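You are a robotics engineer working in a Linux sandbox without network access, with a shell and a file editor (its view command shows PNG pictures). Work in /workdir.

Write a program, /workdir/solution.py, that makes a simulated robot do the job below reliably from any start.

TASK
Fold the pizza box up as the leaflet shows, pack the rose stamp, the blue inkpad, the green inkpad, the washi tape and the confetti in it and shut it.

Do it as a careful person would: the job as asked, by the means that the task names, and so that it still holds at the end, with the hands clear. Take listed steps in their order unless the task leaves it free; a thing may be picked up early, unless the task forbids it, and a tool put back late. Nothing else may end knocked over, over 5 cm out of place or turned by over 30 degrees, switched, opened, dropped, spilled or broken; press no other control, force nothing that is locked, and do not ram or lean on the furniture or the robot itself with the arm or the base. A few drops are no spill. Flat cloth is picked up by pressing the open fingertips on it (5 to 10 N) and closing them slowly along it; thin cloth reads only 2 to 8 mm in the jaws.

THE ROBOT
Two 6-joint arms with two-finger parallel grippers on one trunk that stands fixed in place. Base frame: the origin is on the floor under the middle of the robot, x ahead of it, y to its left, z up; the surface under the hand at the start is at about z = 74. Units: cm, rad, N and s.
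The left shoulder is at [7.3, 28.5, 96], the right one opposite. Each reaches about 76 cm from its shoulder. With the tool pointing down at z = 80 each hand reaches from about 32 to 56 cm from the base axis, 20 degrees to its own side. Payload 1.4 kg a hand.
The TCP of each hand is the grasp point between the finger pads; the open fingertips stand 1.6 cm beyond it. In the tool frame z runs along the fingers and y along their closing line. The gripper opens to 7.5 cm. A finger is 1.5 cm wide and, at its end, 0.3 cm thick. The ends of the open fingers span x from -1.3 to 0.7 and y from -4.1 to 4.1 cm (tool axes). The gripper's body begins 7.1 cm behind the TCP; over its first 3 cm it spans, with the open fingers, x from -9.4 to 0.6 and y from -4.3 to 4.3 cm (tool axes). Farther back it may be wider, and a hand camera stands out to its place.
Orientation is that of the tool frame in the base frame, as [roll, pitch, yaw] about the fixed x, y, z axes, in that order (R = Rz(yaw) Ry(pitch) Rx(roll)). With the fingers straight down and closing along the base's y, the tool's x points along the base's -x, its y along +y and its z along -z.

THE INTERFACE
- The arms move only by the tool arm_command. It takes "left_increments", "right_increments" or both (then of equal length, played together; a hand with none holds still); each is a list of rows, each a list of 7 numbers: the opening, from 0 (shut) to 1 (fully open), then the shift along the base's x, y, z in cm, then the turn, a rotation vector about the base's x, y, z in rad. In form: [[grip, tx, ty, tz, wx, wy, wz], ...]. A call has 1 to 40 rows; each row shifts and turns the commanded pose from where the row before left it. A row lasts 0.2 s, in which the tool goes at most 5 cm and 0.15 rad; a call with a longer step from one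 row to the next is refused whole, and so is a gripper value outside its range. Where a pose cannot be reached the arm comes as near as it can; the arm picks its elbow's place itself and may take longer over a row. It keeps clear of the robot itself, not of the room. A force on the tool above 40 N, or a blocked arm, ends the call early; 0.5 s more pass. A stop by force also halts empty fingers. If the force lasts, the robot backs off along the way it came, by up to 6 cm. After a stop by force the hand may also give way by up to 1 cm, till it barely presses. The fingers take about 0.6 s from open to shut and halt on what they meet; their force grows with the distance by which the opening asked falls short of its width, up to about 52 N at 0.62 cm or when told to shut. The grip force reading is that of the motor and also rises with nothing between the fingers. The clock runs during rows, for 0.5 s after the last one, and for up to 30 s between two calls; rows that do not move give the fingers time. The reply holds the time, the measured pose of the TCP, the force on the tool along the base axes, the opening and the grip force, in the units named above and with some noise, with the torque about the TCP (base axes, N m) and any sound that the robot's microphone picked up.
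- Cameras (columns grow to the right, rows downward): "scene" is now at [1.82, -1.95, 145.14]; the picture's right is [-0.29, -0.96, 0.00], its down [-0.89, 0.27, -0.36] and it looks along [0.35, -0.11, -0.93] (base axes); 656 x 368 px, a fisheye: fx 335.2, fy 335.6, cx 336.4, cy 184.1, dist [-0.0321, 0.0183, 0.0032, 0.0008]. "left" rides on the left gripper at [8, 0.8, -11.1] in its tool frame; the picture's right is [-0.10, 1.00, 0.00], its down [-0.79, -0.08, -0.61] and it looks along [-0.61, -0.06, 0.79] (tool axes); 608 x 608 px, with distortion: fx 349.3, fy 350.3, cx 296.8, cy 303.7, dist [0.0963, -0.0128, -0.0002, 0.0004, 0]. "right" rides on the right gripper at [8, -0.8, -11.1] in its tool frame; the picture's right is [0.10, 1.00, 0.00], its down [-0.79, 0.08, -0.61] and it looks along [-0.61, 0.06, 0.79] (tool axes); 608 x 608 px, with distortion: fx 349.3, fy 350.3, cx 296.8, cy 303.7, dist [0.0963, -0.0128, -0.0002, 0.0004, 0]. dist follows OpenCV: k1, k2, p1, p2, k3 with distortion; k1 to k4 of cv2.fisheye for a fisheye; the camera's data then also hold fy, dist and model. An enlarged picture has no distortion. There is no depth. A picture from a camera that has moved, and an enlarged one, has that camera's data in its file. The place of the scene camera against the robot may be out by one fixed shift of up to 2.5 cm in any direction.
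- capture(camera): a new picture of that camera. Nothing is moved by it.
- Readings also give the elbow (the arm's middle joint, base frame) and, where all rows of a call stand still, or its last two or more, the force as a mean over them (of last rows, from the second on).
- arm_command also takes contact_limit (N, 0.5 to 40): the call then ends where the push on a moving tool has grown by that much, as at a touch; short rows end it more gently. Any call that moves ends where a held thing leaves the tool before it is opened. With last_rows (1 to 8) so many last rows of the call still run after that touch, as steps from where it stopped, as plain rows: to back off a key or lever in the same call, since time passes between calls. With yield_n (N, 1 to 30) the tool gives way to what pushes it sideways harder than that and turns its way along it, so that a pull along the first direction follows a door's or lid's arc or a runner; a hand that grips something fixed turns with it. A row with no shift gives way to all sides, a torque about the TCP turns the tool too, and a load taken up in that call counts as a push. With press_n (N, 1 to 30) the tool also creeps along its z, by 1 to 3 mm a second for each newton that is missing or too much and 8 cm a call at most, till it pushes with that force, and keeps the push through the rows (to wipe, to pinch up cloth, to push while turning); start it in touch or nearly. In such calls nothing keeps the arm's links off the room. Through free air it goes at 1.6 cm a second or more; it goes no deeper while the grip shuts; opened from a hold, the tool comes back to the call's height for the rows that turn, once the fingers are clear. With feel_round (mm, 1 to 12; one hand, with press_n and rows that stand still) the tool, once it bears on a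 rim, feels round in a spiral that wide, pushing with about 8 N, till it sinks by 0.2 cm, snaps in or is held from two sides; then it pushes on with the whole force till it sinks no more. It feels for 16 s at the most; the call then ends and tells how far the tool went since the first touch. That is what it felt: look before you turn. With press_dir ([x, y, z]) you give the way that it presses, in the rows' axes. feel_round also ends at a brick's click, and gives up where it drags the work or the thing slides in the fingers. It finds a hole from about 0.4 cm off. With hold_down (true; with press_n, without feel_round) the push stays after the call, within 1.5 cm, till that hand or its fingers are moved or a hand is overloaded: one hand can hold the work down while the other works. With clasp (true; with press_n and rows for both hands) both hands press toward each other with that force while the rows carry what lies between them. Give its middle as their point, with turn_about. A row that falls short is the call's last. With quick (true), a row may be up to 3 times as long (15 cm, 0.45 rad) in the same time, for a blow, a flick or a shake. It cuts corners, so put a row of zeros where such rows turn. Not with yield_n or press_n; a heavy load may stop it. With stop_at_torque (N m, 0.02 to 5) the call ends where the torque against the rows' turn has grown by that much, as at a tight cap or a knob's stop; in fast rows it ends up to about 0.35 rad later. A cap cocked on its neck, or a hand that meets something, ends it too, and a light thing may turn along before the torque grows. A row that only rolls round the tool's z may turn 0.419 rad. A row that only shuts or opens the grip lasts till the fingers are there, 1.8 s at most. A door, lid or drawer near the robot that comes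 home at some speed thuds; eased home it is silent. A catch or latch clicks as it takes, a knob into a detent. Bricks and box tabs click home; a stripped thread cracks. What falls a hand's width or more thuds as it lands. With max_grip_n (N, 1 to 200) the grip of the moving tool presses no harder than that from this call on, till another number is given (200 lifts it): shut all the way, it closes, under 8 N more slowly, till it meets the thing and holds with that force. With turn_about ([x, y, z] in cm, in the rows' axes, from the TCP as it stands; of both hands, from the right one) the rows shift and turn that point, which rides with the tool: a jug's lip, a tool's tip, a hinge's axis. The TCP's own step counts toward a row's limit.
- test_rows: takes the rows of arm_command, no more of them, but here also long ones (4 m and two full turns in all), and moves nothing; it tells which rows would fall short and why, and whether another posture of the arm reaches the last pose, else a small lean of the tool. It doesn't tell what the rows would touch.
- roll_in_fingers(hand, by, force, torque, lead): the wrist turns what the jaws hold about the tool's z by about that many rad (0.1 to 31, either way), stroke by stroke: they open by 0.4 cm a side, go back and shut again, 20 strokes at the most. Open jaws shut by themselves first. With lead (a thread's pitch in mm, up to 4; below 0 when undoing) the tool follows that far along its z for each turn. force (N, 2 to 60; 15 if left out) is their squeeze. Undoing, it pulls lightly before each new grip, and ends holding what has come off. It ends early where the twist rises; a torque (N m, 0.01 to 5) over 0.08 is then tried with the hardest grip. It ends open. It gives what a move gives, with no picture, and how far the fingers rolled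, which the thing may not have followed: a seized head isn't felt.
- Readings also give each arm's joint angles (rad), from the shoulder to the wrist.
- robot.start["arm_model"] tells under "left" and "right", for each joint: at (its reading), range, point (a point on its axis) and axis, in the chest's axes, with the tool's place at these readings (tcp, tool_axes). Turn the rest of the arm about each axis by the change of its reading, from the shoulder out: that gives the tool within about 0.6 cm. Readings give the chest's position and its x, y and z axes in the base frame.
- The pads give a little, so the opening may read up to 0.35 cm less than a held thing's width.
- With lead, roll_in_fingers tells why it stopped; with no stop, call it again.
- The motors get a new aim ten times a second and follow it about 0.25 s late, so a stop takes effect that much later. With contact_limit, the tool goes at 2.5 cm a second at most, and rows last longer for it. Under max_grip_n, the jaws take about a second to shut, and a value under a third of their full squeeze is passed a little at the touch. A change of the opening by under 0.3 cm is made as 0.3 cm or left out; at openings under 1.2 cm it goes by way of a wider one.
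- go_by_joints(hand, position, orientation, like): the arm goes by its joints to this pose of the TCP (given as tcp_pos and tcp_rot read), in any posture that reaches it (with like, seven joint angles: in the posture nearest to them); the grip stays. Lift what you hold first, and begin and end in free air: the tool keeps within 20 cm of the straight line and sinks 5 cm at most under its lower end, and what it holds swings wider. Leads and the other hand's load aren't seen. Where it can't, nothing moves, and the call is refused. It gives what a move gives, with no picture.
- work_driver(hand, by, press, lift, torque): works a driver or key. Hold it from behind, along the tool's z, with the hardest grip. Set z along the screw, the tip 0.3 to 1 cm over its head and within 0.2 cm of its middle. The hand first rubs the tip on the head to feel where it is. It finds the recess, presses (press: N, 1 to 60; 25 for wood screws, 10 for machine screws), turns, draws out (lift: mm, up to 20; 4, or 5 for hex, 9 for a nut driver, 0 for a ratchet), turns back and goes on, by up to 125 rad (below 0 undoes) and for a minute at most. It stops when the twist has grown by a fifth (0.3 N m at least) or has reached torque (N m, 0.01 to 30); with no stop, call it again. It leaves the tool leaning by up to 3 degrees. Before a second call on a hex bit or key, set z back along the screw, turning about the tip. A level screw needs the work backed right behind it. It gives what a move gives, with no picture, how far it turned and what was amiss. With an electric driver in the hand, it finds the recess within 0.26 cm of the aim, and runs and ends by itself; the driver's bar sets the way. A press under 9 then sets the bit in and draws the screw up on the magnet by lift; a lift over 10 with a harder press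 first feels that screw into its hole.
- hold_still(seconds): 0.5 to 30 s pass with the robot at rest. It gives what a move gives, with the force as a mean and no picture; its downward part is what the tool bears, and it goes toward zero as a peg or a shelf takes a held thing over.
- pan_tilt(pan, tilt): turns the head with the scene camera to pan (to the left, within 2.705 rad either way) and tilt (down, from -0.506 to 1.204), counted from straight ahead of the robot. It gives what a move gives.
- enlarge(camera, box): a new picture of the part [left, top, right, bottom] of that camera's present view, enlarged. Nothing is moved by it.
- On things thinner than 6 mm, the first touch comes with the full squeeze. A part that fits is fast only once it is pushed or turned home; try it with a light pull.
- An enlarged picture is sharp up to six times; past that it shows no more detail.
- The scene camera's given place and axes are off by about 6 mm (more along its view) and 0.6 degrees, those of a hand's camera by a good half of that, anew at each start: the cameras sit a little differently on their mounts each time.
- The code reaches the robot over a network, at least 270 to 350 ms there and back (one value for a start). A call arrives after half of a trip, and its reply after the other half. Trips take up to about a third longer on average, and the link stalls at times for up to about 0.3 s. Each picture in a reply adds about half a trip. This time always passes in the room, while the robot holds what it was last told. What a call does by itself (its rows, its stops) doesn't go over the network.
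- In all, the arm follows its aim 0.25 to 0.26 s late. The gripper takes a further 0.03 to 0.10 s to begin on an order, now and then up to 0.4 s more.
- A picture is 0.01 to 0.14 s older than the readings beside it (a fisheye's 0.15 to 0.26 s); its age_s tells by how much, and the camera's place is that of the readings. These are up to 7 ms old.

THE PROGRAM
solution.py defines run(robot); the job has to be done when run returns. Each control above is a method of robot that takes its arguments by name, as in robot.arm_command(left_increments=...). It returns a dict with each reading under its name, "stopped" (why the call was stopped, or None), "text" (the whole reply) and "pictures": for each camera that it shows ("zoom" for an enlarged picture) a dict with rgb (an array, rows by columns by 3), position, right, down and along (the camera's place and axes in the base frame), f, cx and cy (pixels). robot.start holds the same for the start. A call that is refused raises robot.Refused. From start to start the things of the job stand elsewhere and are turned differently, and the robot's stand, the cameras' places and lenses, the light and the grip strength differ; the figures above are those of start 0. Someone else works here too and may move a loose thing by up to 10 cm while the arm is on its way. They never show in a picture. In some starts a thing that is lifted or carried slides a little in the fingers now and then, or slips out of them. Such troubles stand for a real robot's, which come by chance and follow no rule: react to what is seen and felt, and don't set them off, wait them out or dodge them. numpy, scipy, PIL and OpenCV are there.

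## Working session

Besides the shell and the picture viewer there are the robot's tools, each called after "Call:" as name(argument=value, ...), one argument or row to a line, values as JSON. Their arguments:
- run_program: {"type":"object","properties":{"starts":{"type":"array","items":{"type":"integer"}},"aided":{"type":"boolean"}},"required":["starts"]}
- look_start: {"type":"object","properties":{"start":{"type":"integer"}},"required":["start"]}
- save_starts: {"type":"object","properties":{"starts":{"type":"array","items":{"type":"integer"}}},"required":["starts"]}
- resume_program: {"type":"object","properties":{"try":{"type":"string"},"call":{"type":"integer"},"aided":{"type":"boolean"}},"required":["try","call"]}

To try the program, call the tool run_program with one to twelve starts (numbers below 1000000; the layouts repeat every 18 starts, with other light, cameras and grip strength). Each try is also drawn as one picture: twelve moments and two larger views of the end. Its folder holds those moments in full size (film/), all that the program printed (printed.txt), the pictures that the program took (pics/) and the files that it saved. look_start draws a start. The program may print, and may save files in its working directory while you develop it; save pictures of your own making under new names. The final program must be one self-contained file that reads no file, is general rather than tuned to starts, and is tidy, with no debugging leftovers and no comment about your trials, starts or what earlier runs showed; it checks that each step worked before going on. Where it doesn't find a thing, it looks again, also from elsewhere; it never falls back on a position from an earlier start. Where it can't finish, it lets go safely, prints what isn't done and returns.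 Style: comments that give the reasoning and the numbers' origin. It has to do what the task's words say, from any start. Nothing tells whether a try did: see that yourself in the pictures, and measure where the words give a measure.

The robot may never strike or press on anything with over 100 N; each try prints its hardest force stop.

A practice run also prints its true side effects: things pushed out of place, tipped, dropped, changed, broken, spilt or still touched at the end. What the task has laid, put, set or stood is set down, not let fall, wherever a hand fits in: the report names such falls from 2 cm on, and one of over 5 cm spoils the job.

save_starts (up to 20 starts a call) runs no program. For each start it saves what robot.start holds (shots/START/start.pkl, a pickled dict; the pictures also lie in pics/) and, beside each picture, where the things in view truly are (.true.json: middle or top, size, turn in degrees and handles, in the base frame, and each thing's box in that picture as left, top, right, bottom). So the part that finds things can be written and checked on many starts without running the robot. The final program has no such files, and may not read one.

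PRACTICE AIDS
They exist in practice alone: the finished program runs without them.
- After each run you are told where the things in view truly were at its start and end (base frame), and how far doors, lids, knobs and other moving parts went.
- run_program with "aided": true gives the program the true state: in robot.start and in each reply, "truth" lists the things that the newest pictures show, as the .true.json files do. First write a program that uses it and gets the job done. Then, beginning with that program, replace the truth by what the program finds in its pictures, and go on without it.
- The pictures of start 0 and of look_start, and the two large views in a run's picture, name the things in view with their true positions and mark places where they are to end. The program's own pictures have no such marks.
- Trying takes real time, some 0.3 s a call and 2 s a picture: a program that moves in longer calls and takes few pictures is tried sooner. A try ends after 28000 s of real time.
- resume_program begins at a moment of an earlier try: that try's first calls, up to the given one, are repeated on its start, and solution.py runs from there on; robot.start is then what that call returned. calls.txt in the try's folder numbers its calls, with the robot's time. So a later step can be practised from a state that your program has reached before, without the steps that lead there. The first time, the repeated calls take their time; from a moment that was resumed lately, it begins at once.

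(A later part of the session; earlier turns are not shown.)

Call:
run_program(
  starts=[3,9,26,36,40,41,42,43,46,47,49,51],
  aided=true,
)

```text
start 3: the program ran to its end; ended at 1264 s after 582 calls; force stops 1, the hardest at 40 N; side effects: none; picture: runs/096_start3/film.png
truly, at the start (base frame, cm): pizza box middle [44.4, 13.5, 74.1], turned 3.0 degrees; rose stamp middle [38.9, -25.3, 75.4], turned 50.0 degrees; blue inkpad middle [33.7, -20.4, 75.3], turned 42.0 degrees; green inkpad middle [38.7, -15.3, 75.3], turned 49.0 degrees; washi tape middle [43.9, -20.3, 75.3], turned 45.0 degrees; confetti middle [46.4, -28.0, 75.4], turned 45.0 degrees; pizza box left front ear middle [34.3, 3.2, 74.1], turned to -0.0 degrees (shut 90.0, open 0.0); gift goods tray middle [41.3, -22.9, 74.6], turned 45.0 degrees; pizza box left side middle [33.7, 12.8, 74.1], turned to -0.0 degrees (shut 90.0, open 0.0); pizza box front wall middle [45.0, 3.8, 74.1], turned to -0.0 degrees (shut 90.0, open 0.0); pizza box wall top middle [45.1, 1.0, 74.1], turned to -0.0 degrees (shut 90.0, open 0.0); pizza box inner wall middle [45.3, -1.8, 74.1], turned to -0.0 degrees (shut 90.0, open 0.0); pizza box left back ear middle [33.1, 22.4, 74.1], turned to 0.0 degrees (shut 90.0, open 0.0); folded cream t-shirt middle [56.2, -50.5, 77.1], turned -89.0 degrees; pizza box back wall middle [43.8, 23.1, 74.1], turned to -0.0 degrees (shut 90.0, open 0.0); folded cream t-shirt middle [56.5, -50.1, 75.0], turned -91.0 degrees
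truly, at the end (base frame, cm): pizza box middle [37.4, 5.3, 74.1], turned -2.0 degrees; folded cream t-shirt middle [56.2, -50.5, 77.1], turned -89.0 degrees; folded cream t-shirt middle [56.5, -50.1, 75.0], turned -91.0 degrees; gift goods tray middle [41.4, -22.7, 74.6], turned 45.0 degrees
truly, parts that move: pizza box left front ear turns from 90 (shut) to 0 (open) degrees: -0 at the start, -7.5 to 167.2 on the way, 89.6 at the end; pizza box left side turns from 90 (shut) to 0 (open) degrees: -0 at the start, -0 to 139.6 on the way, 89.2 at the end; pizza box front wall turns from 90 (shut) to 0 (open) degrees: -0 at the start, -2.9 to 90.5 on the way, 89.5 at the end; pizza box wall top turns from 90 (shut) to 0 (open) degrees: -0 at the start, -0.4 to 95.5 on the way, 83.7 at the end; pizza box inner wall turns from 90 (shut) to 0 (open) degrees: -0 at the start, -0 to 104.6 on the way, 95.4 at the end; pizza box left back ear turns from 90 (shut) to 0 (open) degrees: 0 at the start, -7.5 to 168 on the way, 89.5 at the end; pizza box back wall turns from 90 (shut) to 0 (open) degrees: -0 at the start, -1.2 to 90.5 on the way, 87.6 at the end; pizza box left lid wing turns from 90 (shut) to 0 (open) degrees: 0 at the start, 0 to 160.9 on the way, 88.6 at the end

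start 9: the program ran to its end; ended at 1709 s after 750 calls; force stops 0; side effects: none; picture: runs/096_start9/film.png
truly, at the start (base frame, cm): pizza box middle [39.2, 20.8, 74.1], turned -5.0 degrees; rose stamp middle [40.3, -10.1, 75.4], turned 1.0 degrees; pizza box inside top [39.2, 20.9, 74.2], turned -5.0 degrees; blue inkpad middle [40.6, -2.9, 75.3], turned -7.0 degrees; green inkpad middle [47.7, -3.3, 75.3], turned 0.0 degrees; washi tape middle [47.4, -10.5, 75.3], turned -4.0 degrees; confetti middle [43.2, -17.5, 75.4], turned -4.0 degrees; pizza box left front ear middle [27.8, 12.0, 74.1], turned to -0.0 degrees (shut 90.0, open 0.0); pizza box left side middle [28.5, 21.6, 74.1], turned to -0.0 degrees (shut 90.0, open 0.0); pizza box wall top middle [38.2, 8.3, 74.1], turned to -0.0 degrees (shut 90.0, open 0.0); pizza box front wall middle [38.4, 11.1, 74.1], turned to -0.0 degrees (shut 90.0, open 0.0); pizza box inner wall middle [38.0, 5.5, 74.1], turned to -0.0 degrees (shut 90.0, open 0.0); folded cream t-shirt middle [56.2, -40.5, 77.1], turned -89.0 degrees; folded cream t-shirt middle [56.5, -40.1, 75.0], turned -91.0 degrees; pizza box left back ear middle [29.3, 31.2, 74.1], turned to 0.0 degrees (shut 90.0, open 0.0); pizza box right front ear middle [49.1, 10.2, 74.1], turned to -0.0 degrees (shut 90.0, open 0.0)
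truly, at the end (base frame, cm): pizza box middle [38.8, 8.5, 74.1], turned -3.0 degrees; rose stamp middle [38.6, 11.8, 75.2], turned -3.0 degrees; pizza box inside top [38.8, 8.6, 74.2], turned -3.0 degrees; blue inkpad middle [34.0, 11.6, 75.2], turned 86.0 degrees; green inkpad middle [33.8, 6.3, 75.2], turned -94.0 degrees; washi tape middle [39.0, 6.2, 75.1], turned 54.0 degrees; pizza box left back ear middle [33.8, 15.6, 76.7], turned to 89.5 degrees (shut 90.0, open 0.0); folded cream t-shirt middle [56.2, -40.5, 77.1], turned -89.0 degrees; pizza box back wall middle [39.2, 15.6, 76.7], turned to 87.6 degrees (shut 90.0, open 0.0); folded cream t-shirt middle [56.5, -40.1, 75.0], turned -91.0 degrees; pizza box right back ear middle [44.5, 15.0, 76.7], turned to 89.6 degrees (shut 90.0, open 0.0)
truly, parts that move: pizza box left front ear turns from 90 (shut) to 0 (open) degrees: -0 at the start, -8.7 to 167.1 on the way, 89.6 at the end; pizza box left side turns from 90 (shut) to 0 (open) degrees: -0 at the start, -0 to 140.2 on the way, 89.2 at the end; pizza box wall top turns from 90 (shut) to 0 (open) degrees: -0 at the start, -0.3 to 99.1 on the way, 84 at the end; pizza box front wall turns from 90 (shut) to 0 (open) degrees: -0 at the start, -1.9 to 90.6 on the way, 89.5 at the end; pizza box inner wall turns from 90 (shut) to 0 (open) degrees: -0 at the start, -0.1 to 108.5 on the way, 95.2 at the end; pizza box left back ear turns from 90 (shut) to 0 (open) degrees: 0 at the start, -8.6 to 166.1 on the way, 89.5 at the end; pizza box right front ear turns from 90 (shut) to 0 (open) degrees: -0 at the start, -7.6 to 165 on the way, 89.9 at the end; pizza box left lid wing turns from 90 (shut) to 0 (open) degrees: 0 at the start, 0 to 159.5 on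 the way, 87.9 at the end

start 26: the program ran to its end; ended at 1309 s after 563 calls; force stops 0; side effects: none; picture: runs/096_start26/film.png
truly, at the start (base frame, cm): pizza box middle [46.4, 29.1, 74.1], turned 5.0 degrees; rose stamp middle [46.9, -9.3, 75.4], turned -179.0 degrees; pizza box inside top [46.4, 29.2, 74.2], turned 5.0 degrees; blue inkpad middle [46.6, -16.5, 75.3], turned 173.0 degrees; green inkpad middle [39.4, -16.1, 75.3], turned 180.0 degrees; washi tape middle [39.8, -8.9, 75.3], turned 176.0 degrees; confetti middle [43.9, -1.9, 75.4], turned 176.0 degrees; pizza box left front ear middle [36.6, 18.5, 74.1], turned to -0.0 degrees (shut 90.0, open 0.0); gift goods tray middle [43.5, -9.1, 74.6], turned 176.0 degrees; pizza box left side middle [35.8, 28.2, 74.1], turned to -0.0 degrees (shut 90.0, open 0.0); pizza box wall top middle [47.5, 16.6, 74.1], turned to -0.0 degrees (shut 90.0, open 0.0); pizza box front wall middle [47.3, 19.5, 74.1], turned to -0.0 degrees (shut 90.0, open 0.0); pizza box inner wall middle [47.8, 13.8, 74.1], turned to -0.0 degrees (shut 90.0, open 0.0); pizza box left back ear middle [35.0, 37.7, 74.1], turned to 0.0 degrees (shut 90.0, open 0.0); pizza box back wall middle [45.6, 38.7, 74.1], turned to -0.0 degrees (shut 90.0, open 0.0); pizza box right front ear middle [57.9, 20.4, 74.1], turned to -0.0 degrees (shut 90.0, open 0.0)
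truly, at the end (base frame, cm): pizza box middle [40.0, 10.9, 74.1], turned 1.0 degrees; rose stamp middle [39.6, 13.5, 75.2], turned -90.0 degrees; pizza box inside top [40.0, 11.1, 74.2], turned 1.0 degrees; blue inkpad middle [35.2, 12.6, 75.2], turned -179.0 degrees; green inkpad middle [38.5, 8.3, 75.2], turned 90.0 degrees; washi tape middle [43.5, 9.2, 75.1], turned -32.0 degrees; confetti middle [43.6, 15.0, 75.2], turned -95.0 degrees; pizza box left back ear middle [34.5, 17.6, 76.7], turned to 89.5 degrees (shut 90.0, open 0.0); pizza box back wall middle [39.8, 18.1, 76.7], turned to 87.6 degrees (shut 90.0, open 0.0); pizza box right back ear middle [45.2, 17.9, 76.7], turned to 89.5 degrees (shut 90.0, open 0.0); folded cream t-shirt middle [61.2, -35.5, 77.1], turned -89.0 degrees
truly, parts that move: pizza box left front ear turns from 90 (shut) to 0 (open) degrees: -0 at the start, -10.7 to 167.9 on the way, 89.6 at the end; pizza box left side turns from 90 (shut) to 0 (open) degrees: -0 at the start, -0 to 141.2 on the way, 89.2 at the end; pizza box wall top turns from 90 (shut) to 0 (open) degrees: -0 at the start, -0.3 to 97.1 on the way, 84.2 at the end; pizza box front wall turns from 90 (shut) to 0 (open) degrees: -0 at the start, -2.1 to 90.5 on the way, 89.5 at the end; pizza box inner wall turns from 90 (shut) to 0 (open) degrees: -0 at the start, -0 to 104.3 on the way, 95 at the end; pizza box left back ear turns from 90 (shut) to 0 (open) degrees: 0 at the start, -10.7 to 166.8 on the way, 89.5 at the end; pizza box back wall turns from 90 (shut) to 0 (open) degrees: -0 at the start, -1.3 to 90.5 on the way, 87.6 at the end; pizza box right front ear turns from 90 (shut) to 0 (open) degrees: -0 at the start, -11.4 to 164.6 on the way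, 89.6 at the end

start 36: the program ran to its end; ended at 1273 s after 572 calls; force stops 0; side effects: none; picture: runs/096_start36/film.png
truly, at the start (base frame, cm): pizza box middle [31.7, 3.2, 74.1], turned -16.0 degrees; rose stamp middle [39.5, -20.6, 75.4], turned -85.0 degrees; pizza box inside top [31.8, 3.3, 74.2], turned -16.0 degrees; blue inkpad middle [46.7, -20.4, 75.3], turned -94.0 degrees; green inkpad middle [46.7, -27.6, 75.3], turned -86.0 degrees; washi tape middle [39.5, -27.7, 75.3], turned -90.0 degrees; confetti middle [32.3, -24.0, 75.4], turned -90.0 degrees; pizza box left side middle [21.4, 6.2, 74.1], turned to -0.0 degrees (shut 90.0, open 0.0); pizza box front wall middle [29.0, -6.1, 74.1], turned to -0.0 degrees (shut 90.0, open 0.0); pizza box left front ear middle [18.8, -3.1, 74.1], turned to -0.0 degrees (shut 90.0, open 0.0); pizza box wall top middle [28.2, -8.8, 74.1], turned to -0.0 degrees (shut 90.0, open 0.0); pizza box back wall middle [34.4, 12.4, 74.1], turned to -0.0 degrees (shut 90.0, open 0.0); gift goods tray middle [39.5, -24.0, 74.6], turned -90.0 degrees; pizza box left back ear middle [24.1, 15.4, 74.1], turned to 0.0 degrees (shut 90.0, open 0.0); pizza box inner wall middle [27.5, -11.5, 74.1], turned to -0.0 degrees (shut 90.0, open 0.0); pizza box right side middle [42.0, 0.2, 74.1], turned to -0.0 degrees (shut 90.0, open 0.0)
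truly, at the end (base frame, cm): pizza box middle [37.8, 4.9, 74.1], turned -1.0 degrees; folded cream t-shirt middle [51.2, -55.5, 77.1], turned -89.0 degrees; folded cream t-shirt middle [51.5, -55.1, 75.0], turned -91.0 degrees; gift goods tray middle [39.5, -24.1, 74.6], turned -90.0 degrees
truly, parts that move: pizza box left side turns from 90 (shut) to 0 (open) degrees: -0 at the start, -0 to 140.4 on the way, 89.5 at the end; pizza box front wall turns from 90 (shut) to 0 (open) degrees: -0 at the start, -3.4 to 90.4 on the way, 89.5 at the end; pizza box left front ear turns from 90 (shut) to 0 (open) degrees: -0 at the start, -9.3 to 167.5 on the way, 89.6 at the end; pizza box wall top turns from 90 (shut) to 0 (open) degrees: -0 at the start, -0.3 to 96.8 on the way, 84.3 at the end; pizza box back wall turns from 90 (shut) to 0 (open) degrees: -0 at the start, -1.3 to 90.5 on the way, 87.7 at the end; pizza box left back ear turns from 90 (shut) to 0 (open) degrees: 0 at the start, -9.3 to 167.4 on the way, 89.5 at the end; pizza box inner wall turns from 90 (shut) to 0 (open) degrees: -0 at the start, -0 to 110.1 on the way, 94.9 at the end; pizza box right side turns from 90 (shut) to 0 (open) degrees: -0 at the start, -0 to 141.1 on the way, 90 at the end

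start 40: the program ran to its end; ended at 1385 s after 619 calls; force stops 2, the hardest at 40 N; side effects: none; picture: runs/096_start40/film.png
truly, at the start (base frame, cm): pizza box middle [36.7, 21.1, 74.1], turned 8.0 degrees; rose stamp middle [39.5, -5.6, 75.4], turned -85.0 degrees; pizza box inside top [36.6, 21.2, 74.2], turned 8.0 degrees; blue inkpad middle [46.7, -5.4, 75.3], turned -94.0 degrees; green inkpad middle [46.7, -12.6, 75.3], turned -86.0 degrees; washi tape middle [39.5, -12.7, 75.3], turned -90.0 degrees; confetti middle [32.3, -9.0, 75.4], turned -90.0 degrees; pizza box left front ear middle [27.5, 10.0, 74.1], turned to -0.0 degrees (shut 90.0, open 0.0); pizza box left side middle [26.1, 19.6, 74.1], turned to -0.0 degrees (shut 90.0, open 0.0); pizza box front wall middle [38.0, 11.5, 74.1], turned to -0.0 degrees (shut 90.0, open 0.0); pizza box wall top middle [38.4, 8.7, 74.1], turned to -0.0 degrees (shut 90.0, open 0.0); pizza box inner wall middle [38.8, 5.9, 74.1], turned to -0.0 degrees (shut 90.0, open 0.0); gift goods tray middle [39.5, -9.0, 74.6], turned -90.0 degrees; pizza box left back ear middle [24.7, 29.0, 74.1], turned to 0.0 degrees (shut 90.0, open 0.0); pizza box back wall middle [35.3, 30.6, 74.1], turned to -0.0 degrees (shut 90.0, open 0.0); pizza box right front ear middle [48.6, 13.0, 74.1], turned to -0.0 degrees (shut 90.0, open 0.0)
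truly, at the end (base frame, cm): pizza box middle [37.7, 6.5, 74.1], turned -3.0 degrees; rose stamp middle [37.7, 9.7, 75.2], turned 177.0 degrees; pizza box inside top [37.8, 6.6, 74.2], turned -3.0 degrees; washi tape middle [38.8, 3.8, 75.1], turned -60.0 degrees; confetti middle [42.2, 7.7, 75.2], turned 0.0 degrees; folded cream t-shirt middle [51.2, -40.5, 77.1], turned -89.0 degrees; folded cream t-shirt middle [51.5, -40.1, 75.0], turned -91.0 degrees; pizza box left back ear middle [32.8, 13.5, 76.7], turned to 89.5 degrees (shut 90.0, open 0.0); pizza box back wall middle [38.1, 13.7, 76.7], turned to 87.7 degrees (shut 90.0, open 0.0)
truly, parts that move: pizza box left front ear turns from 90 (shut) to 0 (open) degrees: -0 at the start, -6.3 to 168.1 on the way, 89.6 at the end; pizza box left side turns from 90 (shut) to 0 (open) degrees: -0 at the start, -0 to 139 on the way, 89.5 at the end; pizza box front wall turns from 90 (shut) to 0 (open) degrees: -0 at the start, -3.1 to 90.5 on the way, 89.5 at the end; pizza box wall top turns from 90 (shut) to 0 (open) degrees: -0 at the start, -0.3 to 98 on the way, 86.6 at the end; pizza box inner wall turns from 90 (shut) to 0 (open) degrees: -0 at the start, -0 to 108.6 on the way, 92.6 at the end; pizza box left back ear turns from 90 (shut) to 0 (open) degrees: 0 at the start, -6.3 to 168.4 on the way, 89.5 at the end; pizza box back wall turns from 90 (shut) to 0 (open) degrees: -0 at the start, -0.7 to 90.5 on the way, 87.7 at the end; pizza box right front ear turns from 90 (shut) to 0 (open) degrees: -0 at the start, -7 to 163.9 on the way, 89.6 at the end

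start 41: the program ran to its end; ended at 1381 s after 608 calls; force stops 0; side effects: none; picture: runs/096_start41/film.png
truly, at the start (base frame, cm): pizza box middle [37.0, 19.5, 74.1], turned 3.0 degrees; rose stamp middle [45.7, -8.8, 75.4], turned -82.0 degrees; pizza box inside top [37.0, 19.7, 74.2], turned 3.0 degrees; blue inkpad middle [52.9, -8.3, 75.3], turned -91.0 degrees; green inkpad middle [53.2, -15.5, 75.3], turned -84.0 degrees; washi tape middle [46.0, -15.9, 75.3], turned -87.0 degrees; confetti middle [38.7, -12.6, 75.4], turned -87.0 degrees; pizza box left side middle [26.3, 18.9, 74.1], turned to -0.0 degrees (shut 90.0, open 0.0); pizza box left front ear middle [26.8, 9.2, 74.1], turned to -0.0 degrees (shut 90.0, open 0.0); pizza box front wall middle [37.5, 9.9, 74.1], turned to -0.0 degrees (shut 90.0, open 0.0); pizza box wall top middle [37.7, 7.0, 74.1], turned to -0.0 degrees (shut 90.0, open 0.0); pizza box left back ear middle [25.8, 28.5, 74.1], turned to 0.0 degrees (shut 90.0, open 0.0); pizza box inner wall middle [37.8, 4.2, 74.1], turned to -0.0 degrees (shut 90.0, open 0.0); pizza box back wall middle [36.4, 29.1, 74.1], turned to -0.0 degrees (shut 90.0, open 0.0); pizza box right side middle [47.7, 20.1, 74.1], turned to -0.0 degrees (shut 90.0, open 0.0); pizza box right front ear middle [48.2, 10.4, 74.1], turned to -0.0 degrees (shut 90.0, open 0.0)
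truly, at the end (base frame, cm): pizza box middle [38.9, 4.3, 74.1], turned -4.0 degrees; blue inkpad middle [34.5, 7.0, 75.2], turned -4.0 degrees; folded cream t-shirt middle [56.2, -40.5, 77.1], turned -89.0 degrees; folded cream t-shirt middle [56.5, -40.1, 75.0], turned -91.0 degrees
truly, parts that move: pizza box left side turns from 90 (shut) to 0 (open) degrees: -0 at the start, -0 to 140.4 on the way, 89.7 at the end; pizza box left front ear turns from 90 (shut) to 0 (open) degrees: -0 at the start, -9.2 to 166.5 on the way, 89.6 at the end; pizza box front wall turns from 90 (shut) to 0 (open) degrees: -0 at the start, -4 to 90.5 on the way, 89.5 at the end; pizza box wall top turns from 90 (shut) to 0 (open) degrees: -0 at the start, -0.4 to 98.2 on the way, 84.1 at the end; pizza box left back ear turns from 90 (shut) to 0 (open) degrees: 0 at the start, -9.2 to 167.4 on the way, 89.5 at the end; pizza box inner wall turns from 90 (shut) to 0 (open) degrees: -0 at the start, -0.1 to 108.3 on the way, 95.1 at the end; pizza box back wall turns from 90 (shut) to 0 (open) degrees: -0 at the start, -0.9 to 90.5 on the way, 87.7 at the end; pizza box right side turns from 90 (shut) to 0 (open) degrees: -0 at the start, -0 to 138.7 on the way, 89.8 at the end

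start 42: the program ran to its end; ended at 1313 s after 585 calls; force stops 4, the hardest at 40 N; side effects: none; picture: runs/096_start42/film.png
truly, at the start (base frame, cm): pizza box middle [38.0, 16.1, 74.1], turned 6.0 degrees; rose stamp middle [31.5, -21.0, 75.4], turned -8.0 degrees; pizza box inside top [38.0, 16.2, 74.2], turned 6.0 degrees; blue inkpad middle [32.9, -14.0, 75.3], turned -16.0 degrees; green inkpad middle [39.9, -15.6, 75.3], turned -9.0 degrees; washi tape middle [38.4, -22.6, 75.3], turned -13.0 degrees; confetti middle [33.2, -28.8, 75.4], turned -13.0 degrees; pizza box left front ear middle [28.4, 5.3, 74.1], turned to -0.0 degrees (shut 90.0, open 0.0); pizza box front wall middle [39.0, 6.5, 74.1], turned to -0.0 degrees (shut 90.0, open 0.0); pizza box wall top middle [39.3, 3.6, 74.1], turned to -0.0 degrees (shut 90.0, open 0.0); gift goods tray middle [34.8, -21.8, 74.6], turned -13.0 degrees; pizza box inner wall middle [39.6, 0.8, 74.1], turned to -0.0 degrees (shut 90.0, open 0.0); pizza box left side middle [27.3, 15.0, 74.1], turned to -0.0 degrees (shut 90.0, open 0.0); pizza box right front ear middle [49.6, 7.5, 74.1], turned to -0.0 degrees (shut 90.0, open 0.0); pizza box left back ear middle [26.4, 24.5, 74.1], turned to 0.0 degrees (shut 90.0, open 0.0); pizza box right side middle [48.7, 17.2, 74.1], turned to -0.0 degrees (shut 90.0, open 0.0)
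truly, at the end (base frame, cm): pizza box middle [37.5, 5.2, 74.1], turned -2.0 degrees; folded cream t-shirt middle [51.2, -50.5, 77.1], turned -89.0 degrees; folded cream t-shirt middle [51.5, -50.1, 75.0], turned -91.0 degrees; gift goods tray middle [34.9, -21.8, 74.6], turned -13.0 degrees
truly, parts that move: pizza box left front ear turns from 90 (shut) to 0 (open) degrees: -0 at the start, -10.3 to 166.8 on the way, 89.6 at the end; pizza box front wall turns from 90 (shut) to 0 (open) degrees: -0 at the start, -1.4 to 90.6 on the way, 89.5 at the end; pizza box wall top turns from 90 (shut) to 0 (open) degrees: -0 at the start, -0.3 to 98.3 on the way, 83.8 at the end; pizza box inner wall turns from 90 (shut) to 0 (open) degrees: -0 at the start, -0.1 to 110.7 on the way, 95.3 at the end; pizza box left side turns from 90 (shut) to 0 (open) degrees: -0 at the start, -0 to 141 on the way, 90.3 at the end; pizza box right front ear turns from 90 (shut) to 0 (open) degrees: -0 at the start, -6.5 to 166.1 on the way, 89.6 at the end; pizza box left back ear turns from 90 (shut) to 0 (open) degrees: 0 at the start, -10.3 to 167.1 on the way, 89.5 at the end; pizza box right side turns from 90 (shut) to 0 (open) degrees: -0 at the start, -0 to 141.3 on the way, 89.2 at the end

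start 43: the program ran to its end; ended at 1611 s after 688 calls; force stops 1, the hardest at 40 N; side effects: none; picture: runs/096_start43/film.png
truly, at the start (base frame, cm): pizza box middle [46.5, 17.4, 74.1], turned 5.0 degrees; rose stamp middle [54.4, -11.2, 75.4], turned -120.0 degrees; pizza box inside top [46.5, 17.5, 74.2], turned 5.0 degrees; blue inkpad middle [60.4, -15.2, 75.3], turned -129.0 degrees; green inkpad middle [56.2, -21.1, 75.3], turned -122.0 degrees; washi tape middle [50.3, -17.0, 75.3], turned -125.0 degrees; confetti middle [46.5, -9.8, 75.4], turned -125.0 degrees; pizza box left front ear middle [36.7, 6.8, 74.1], turned to -0.0 degrees (shut 90.0, open 0.0); pizza box left side middle [35.8, 16.4, 74.1], turned to -0.0 degrees (shut 90.0, open 0.0); pizza box front wall middle [47.4, 7.8, 74.1], turned to -0.0 degrees (shut 90.0, open 0.0); pizza box wall top middle [47.6, 4.9, 74.1], turned to -0.0 degrees (shut 90.0, open 0.0); pizza box inner wall middle [47.9, 2.1, 74.1], turned to -0.0 degrees (shut 90.0, open 0.0); pizza box left back ear middle [35.0, 26.0, 74.1], turned to 0.0 degrees (shut 90.0, open 0.0); gift goods tray middle [52.4, -14.0, 74.6], turned -125.0 degrees; pizza box back wall middle [45.6, 27.0, 74.1], turned to -0.0 degrees (shut 90.0, open 0.0); pizza box right front ear middle [58.0, 8.7, 74.1], turned to -0.0 degrees (shut 90.0, open 0.0)
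truly, at the end (base frame, cm): pizza box middle [38.0, 3.3, 74.1], turned -4.0 degrees; rose stamp middle [37.9, 6.4, 75.2], turned -96.0 degrees; blue inkpad middle [35.0, 2.0, 75.2], turned 176.0 degrees
truly, parts that move: pizza box left front ear turns from 90 (shut) to 0 (open) degrees: -0 at the start, -6.2 to 166.2 on the way, 89.6 at the end; pizza box left side turns from 90 (shut) to 0 (open) degrees: -0 at the start, -0 to 139 on the way, 89.3 at the end; pizza box front wall turns from 90 (shut) to 0 (open) degrees: -0 at the start, -2.1 to 90.5 on the way, 89.5 at the end; pizza box wall top turns from 90 (shut) to 0 (open) degrees: -0 at the start, -0.4 to 97 on the way, 83.8 at the end; pizza box inner wall turns from 90 (shut) to 0 (open) degrees: -0 at the start, -0 to 109.3 on the way, 95.3 at the end; pizza box left back ear turns from 90 (shut) to 0 (open) degrees: 0 at the start, -6.2 to 168.3 on the way, 89.4 at the end; pizza box back wall turns from 90 (shut) to 0 (open) degrees: -0 at the start, -1.2 to 90.5 on the way, 87.5 at the end; pizza box right front ear turns from 90 (shut) to 0 (open) degrees: -0 at the start, -7.7 to 165 on the way, 89.6 at the end

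start 46: the program ran to its end; ended at 1222 s after 563 calls; force stops 0; side effects: none; picture: runs/096_start46/film.png
truly, at the start (base frame, cm): pizza box middle [42.7, 29.2, 74.1], turned 10.0 degrees; rose stamp middle [39.7, -5.5, 75.4], turned 89.0 degrees; pizza box inside top [42.7, 29.3, 74.2], turned 10.0 degrees; blue inkpad middle [32.5, -4.9, 75.3], turned 81.0 degrees; green inkpad middle [33.2, 2.2, 75.3], turned 88.0 degrees; washi tape middle [40.4, 1.6, 75.3], turned 84.0 degrees; confetti middle [47.2, -2.8, 75.4], turned 84.0 degrees; pizza box left front ear middle [34.0, 17.7, 74.1], turned to -0.0 degrees (shut 90.0, open 0.0); pizza box front wall middle [44.5, 19.7, 74.1], turned to -0.0 degrees (shut 90.0, open 0.0); pizza box wall top middle [45.0, 16.9, 74.1], turned to -0.0 degrees (shut 90.0, open 0.0); pizza box left side middle [32.2, 27.3, 74.1], turned to -0.0 degrees (shut 90.0, open 0.0); pizza box inner wall middle [45.5, 14.1, 74.1], turned to -0.0 degrees (shut 90.0, open 0.0); gift goods tray middle [40.0, -2.1, 74.6], turned 84.0 degrees; pizza box right front ear middle [55.0, 21.6, 74.1], turned to -0.0 degrees (shut 90.0, open 0.0); pizza box left back ear middle [30.5, 36.7, 74.1], turned to 0.0 degrees (shut 90.0, open 0.0); pizza box right side middle [53.3, 31.1, 74.1], turned to -0.0 degrees (shut 90.0, open 0.0)
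truly, at the end (base frame, cm): pizza box middle [37.9, 14.7, 74.1], turned 0.0 degrees; rose stamp middle [37.1, 18.0, 75.2], turned 90.0 degrees; pizza box inside top [37.9, 14.8, 74.2], turned 0.0 degrees; blue inkpad middle [33.1, 17.3, 75.2], turned -179.0 degrees; green inkpad middle [33.4, 12.6, 75.2], turned -180.0 degrees; washi tape middle [39.2, 12.4, 75.1], turned -66.0 degrees; confetti middle [42.5, 16.0, 75.2], turned 115.0 degrees; pizza box left back ear middle [32.5, 21.5, 76.7], turned to 89.5 degrees (shut 90.0, open 0.0); pizza box back wall middle [37.9, 21.9, 76.7], turned to 87.6 degrees (shut 90.0, open 0.0); folded cream t-shirt middle [56.2, -35.5, 77.1], turned -89.0 degrees; pizza box right back ear middle [43.2, 21.5, 76.7], turned to 89.5 degrees (shut 90.0, open 0.0); pizza box left lid wing middle [30.2, 15.0, 77.3], turned to 90.0 degrees (shut 90.0, open 0.0); pizza box lid middle [37.9, 15.3, 79.3], turned to 92.4 degrees (shut 90.0, open 0.0); pizza box left side middle [29.7, 14.7, 76.7], turned to 89.2 degrees (shut 90.0, open 0.0); folded cream t-shirt middle [56.5, -35.1, 75.0], turned -91.0 degrees
truly, parts that move: pizza box left front ear turns from 90 (shut) to 0 (open) degrees: -0 at the start, -10.2 to 167.3 on the way, 89.6 at the end; pizza box front wall turns from 90 (shut) to 0 (open) degrees: -0 at the start, -1 to 90.5 on the way, 89.5 at the end; pizza box wall top turns from 90 (shut) to 0 (open) degrees: -0 at the start, -0.4 to 97.5 on the way, 83.9 at the end; pizza box left side turns from 90 (shut) to 0 (open) degrees: -0 at the start, -0 to 140.9 on the way, 89.2 at the end; pizza box inner wall turns from 90 (shut) to 0 (open) degrees: -0 at the start, -0.1 to 107.6 on the way, 95.3 at the end; pizza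 box right front ear turns from 90 (shut) to 0 (open) degrees: -0 at the start, -8.8 to 164.9 on the way, 89.6 at the end; pizza box left back ear turns from 90 (shut) to 0 (open) degrees: 0 at the start, -10.2 to 166.8 on the way, 89.5 at the end; pizza box right side turns from 90 (shut) to 0 (open) degrees: -0 at the start, -0 to 141.9 on the way, 90.2 at the end

start 47: the program ran to its end; ended at 1251 s after 567 calls; force stops 0; side effects: none; picture: runs/096_start47/film.png
truly, at the start (base frame, cm): pizza box middle [33.0, 9.3, 74.1], turned -5.0 degrees; rose stamp middle [34.0, -28.1, 75.4], turned 88.0 degrees; pizza box inside top [33.0, 9.4, 74.2], turned -5.0 degrees; blue inkpad middle [26.8, -27.4, 75.3], turned 79.0 degrees; green inkpad middle [27.7, -20.3, 75.3], turned 86.0 degrees; washi tape middle [34.9, -21.1, 75.3], turned 83.0 degrees; confetti middle [41.6, -25.7, 75.4], turned 83.0 degrees; pizza box wall top middle [31.8, -3.2, 74.1], turned to -0.0 degrees (shut 90.0, open 0.0); pizza box front wall middle [32.1, -0.4, 74.1], turned to -0.0 degrees (shut 90.0, open 0.0); pizza box inner wall middle [31.5, -6.0, 74.1], turned to -0.0 degrees (shut 90.0, open 0.0); pizza box left front ear middle [21.4, 0.6, 74.1], turned to -0.0 degrees (shut 90.0, open 0.0); gift goods tray middle [34.4, -24.8, 74.6], turned 83.0 degrees; pizza box left side middle [22.3, 10.3, 74.1], turned to -0.0 degrees (shut 90.0, open 0.0); pizza box right front ear middle [42.7, -1.4, 74.1], turned to -0.0 degrees (shut 90.0, open 0.0); pizza box right side middle [43.6, 8.2, 74.1], turned to -0.0 degrees (shut 90.0, open 0.0); pizza box back wall middle [33.9, 18.9, 74.1], turned to -0.0 degrees (shut 90.0, open 0.0)
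truly, at the end (base frame, cm): pizza box middle [37.9, 4.8, 74.1], turned -1.0 degrees; folded cream t-shirt middle [51.2, -50.5, 77.1], turned -89.0 degrees; folded cream t-shirt middle [51.5, -50.1, 75.0], turned -91.0 degrees; gift goods tray middle [34.5, -24.8, 74.6], turned 83.0 degrees
truly, parts that move: pizza box wall top turns from 90 (shut) to 0 (open) degrees: -0 at the start, -0.3 to 97.3 on the way, 83.8 at the end; pizza box front wall turns from 90 (shut) to 0 (open) degrees: -0 at the start, -3.7 to 90.5 on the way, 89.5 at the end; pizza box inner wall turns from 90 (shut) to 0 (open) degrees: -0 at the start, -0 to 107.9 on the way, 95.4 at the end; pizza box left front ear turns from 90 (shut) to 0 (open) degrees: -0 at the start, -11.1 to 167.2 on the way, 89.6 at the end; pizza box left side turns from 90 (shut) to 0 (open) degrees: -0 at the start, -0 to 141.3 on the way, 89.4 at the end; pizza box right front ear turns from 90 (shut) to 0 (open) degrees: -0 at the start, -9.1 to 165.5 on the way, 89.6 at the end; pizza box right side turns from 90 (shut) to 0 (open) degrees: -0 at the start, -0 to 142.8 on the way, 90.2 at the end; pizza box back wall turns from 90 (shut) to 0 (open) degrees: -0 at the start, -1.2 to 90.5 on the way, 88.4 at the end

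start 49: the program ran to its end; ended at 1432 s after 616 calls; force stops 1, the hardest at 40 N; side effects: none; picture: runs/096_start49/film.png
truly, at the start (base frame, cm): pizza box middle [52.3, 22.9, 74.1], turned -2.0 degrees; rose stamp middle [45.7, -13.6, 75.4], turned 23.0 degrees; pizza box inside top [52.3, 23.1, 74.2], turned -2.0 degrees; blue inkpad middle [43.3, -6.8, 75.3], turned 14.0 degrees; green inkpad middle [50.2, -4.6, 75.3], turned 21.0 degrees; washi tape middle [52.5, -11.4, 75.3], turned 18.0 degrees; confetti middle [51.2, -19.4, 75.4], turned 18.0 degrees; gift goods tray middle [49.0, -12.5, 74.6], turned 18.0 degrees; pizza box left front ear middle [41.3, 13.6, 74.1], turned to -0.0 degrees (shut 90.0, open 0.0); pizza box left side middle [41.6, 23.3, 74.1], turned to -0.0 degrees (shut 90.0, open 0.0); pizza box left back ear middle [42.0, 32.9, 74.1], turned to 0.0 degrees (shut 90.0, open 0.0); pizza box front wall middle [52.0, 13.3, 74.1], turned to -0.0 degrees (shut 90.0, open 0.0); pizza box wall top middle [51.9, 10.4, 74.1], turned to -0.0 degrees (shut 90.0, open 0.0); pizza box inner wall middle [51.8, 7.6, 74.1], turned to -0.0 degrees (shut 90.0, open 0.0); pizza box back wall middle [52.7, 32.6, 74.1], turned to -0.0 degrees (shut 90.0, open 0.0); pizza box left lid wing middle [43.3, 42.5, 74.1], turned to 0.0 degrees (shut 90.0, open 0.0)
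truly, at the end (base frame, cm): pizza box middle [38.2, 5.1, 74.1], turned 5.0 degrees
truly, parts that move: pizza box left front ear turns from 90 (shut) to 0 (open) degrees: -0 at the start, -12.9 to 167.2 on the way, 89.6 at the end; pizza box left side turns from 90 (shut) to 0 (open) degrees: -0 at the start, -0 to 142.2 on the way, 89.5 at the end; pizza box left back ear turns from 90 (shut) to 0 (open) degrees: 0 at the start, -12.8 to 166.2 on the way, 89.5 at the end; pizza box front wall turns from 90 (shut) to 0 (open) degrees: -0 at the start, -2.3 to 90.5 on the way, 89.5 at the end; pizza box wall top turns from 90 (shut) to 0 (open) degrees: -0 at the start, -0.3 to 97.5 on the way, 83.9 at the end; pizza box inner wall turns from 90 (shut) to 0 (open) degrees: -0 at the start, -0.1 to 109.3 on the way, 95.2 at the end; pizza box back wall turns from 90 (shut) to 0 (open) degrees: -0 at the start, -1.2 to 90.5 on the way, 87.6 at the end; pizza box left lid wing turns from 90 (shut) to 0 (open) degrees: 0 at the start, 0 to 165.4 on the way, 91.6 at the end

start 51: the program ran to its end; ended at 1257 s after 565 calls; force stops 0; side effects: none; picture: runs/096_start51/film.png
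truly, at the start (base frame, cm): pizza box middle [33.7, 20.4, 74.1], turned -15.0 degrees; rose stamp middle [32.6, -13.9, 75.4], turned 26.0 degrees; pizza box inside top [33.7, 20.6, 74.2], turned -15.0 degrees; blue inkpad middle [29.9, -7.2, 75.3], turned 17.0 degrees; green inkpad middle [36.6, -4.6, 75.3], turned 25.0 degrees; washi tape middle [39.3, -11.3, 75.3], turned 21.0 degrees; confetti middle [38.4, -19.4, 75.4], turned 21.0 degrees; pizza box front wall middle [31.2, 11.1, 74.1], turned to -0.0 degrees (shut 90.0, open 0.0); pizza box wall top middle [30.5, 8.3, 74.1], turned to -0.0 degrees (shut 90.0, open 0.0); pizza box inner wall middle [29.7, 5.6, 74.1], turned to -0.0 degrees (shut 90.0, open 0.0); pizza box right front ear middle [41.5, 8.3, 74.1], turned to -0.0 degrees (shut 90.0, open 0.0); pizza box left front ear middle [20.9, 13.8, 74.1], turned to -0.0 degrees (shut 90.0, open 0.0); gift goods tray middle [35.8, -12.7, 74.6], turned 21.0 degrees; pizza box right side middle [44.0, 17.7, 74.1], turned to -0.0 degrees (shut 90.0, open 0.0); pizza box left side middle [23.3, 23.2, 74.1], turned to -0.0 degrees (shut 90.0, open 0.0); pizza box back wall middle [36.1, 29.8, 74.1], turned to -0.0 degrees (shut 90.0, open 0.0)
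truly, at the end (base frame, cm): pizza box middle [37.5, 7.9, 74.1], turned 0.0 degrees; rose stamp middle [36.8, 11.3, 75.2], turned 90.0 degrees; blue inkpad middle [32.9, 10.7, 75.2], turned 90.0 degrees; green inkpad middle [32.9, 5.5, 75.2], turned 90.0 degrees; washi tape middle [38.3, 5.5, 75.1], turned 49.0 degrees; folded cream t-shirt middle [51.2, -40.5, 77.1], turned -89.0 degrees; folded cream t-shirt middle [51.5, -40.1, 75.0], turned -91.0 degrees; pizza box left back ear middle [32.2, 14.8, 76.7], turned to 89.5 degrees (shut 90.0, open 0.0); pizza box back wall middle [37.6, 15.1, 76.7], turned to 87.6 degrees (shut 90.0, open 0.0)
truly, parts that move: pizza box front wall turns from 90 (shut) to 0 (open) degrees: -0 at the start, -4.1 to 90.5 on the way, 89.5 at the end; pizza box wall top turns from 90 (shut) to 0 (open) degrees: -0 at the start, -0.3 to 97.6 on the way, 84 at the end; pizza box inner wall turns from 90 (shut) to 0 (open) degrees: -0 at the start, -0.1 to 110.2 on the way, 95.2 at the end; pizza box right front ear turns from 90 (shut) to 0 (open) degrees: -0 at the start, -6.8 to 163.9 on the way, 89.6 at the end; pizza box left front ear turns from 90 (shut) to 0 (open) degrees: -0 at the start, -8.8 to 167.8 on the way, 89.6 at the end; pizza box right side turns from 90 (shut) to 0 (open) degrees: -0 at the start, -0 to 139.3 on the way, 89.8 at the end; pizza box left side turns from 90 (shut) to 0 (open) degrees: -0 at the start, -0 to 140.2 on the way, 89.2 at the end; pizza box back wall turns from 90 (shut) to 0 (open) degrees: -0 at the start, -1.4 to 90.5 on the way, 87.6 at the end
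```

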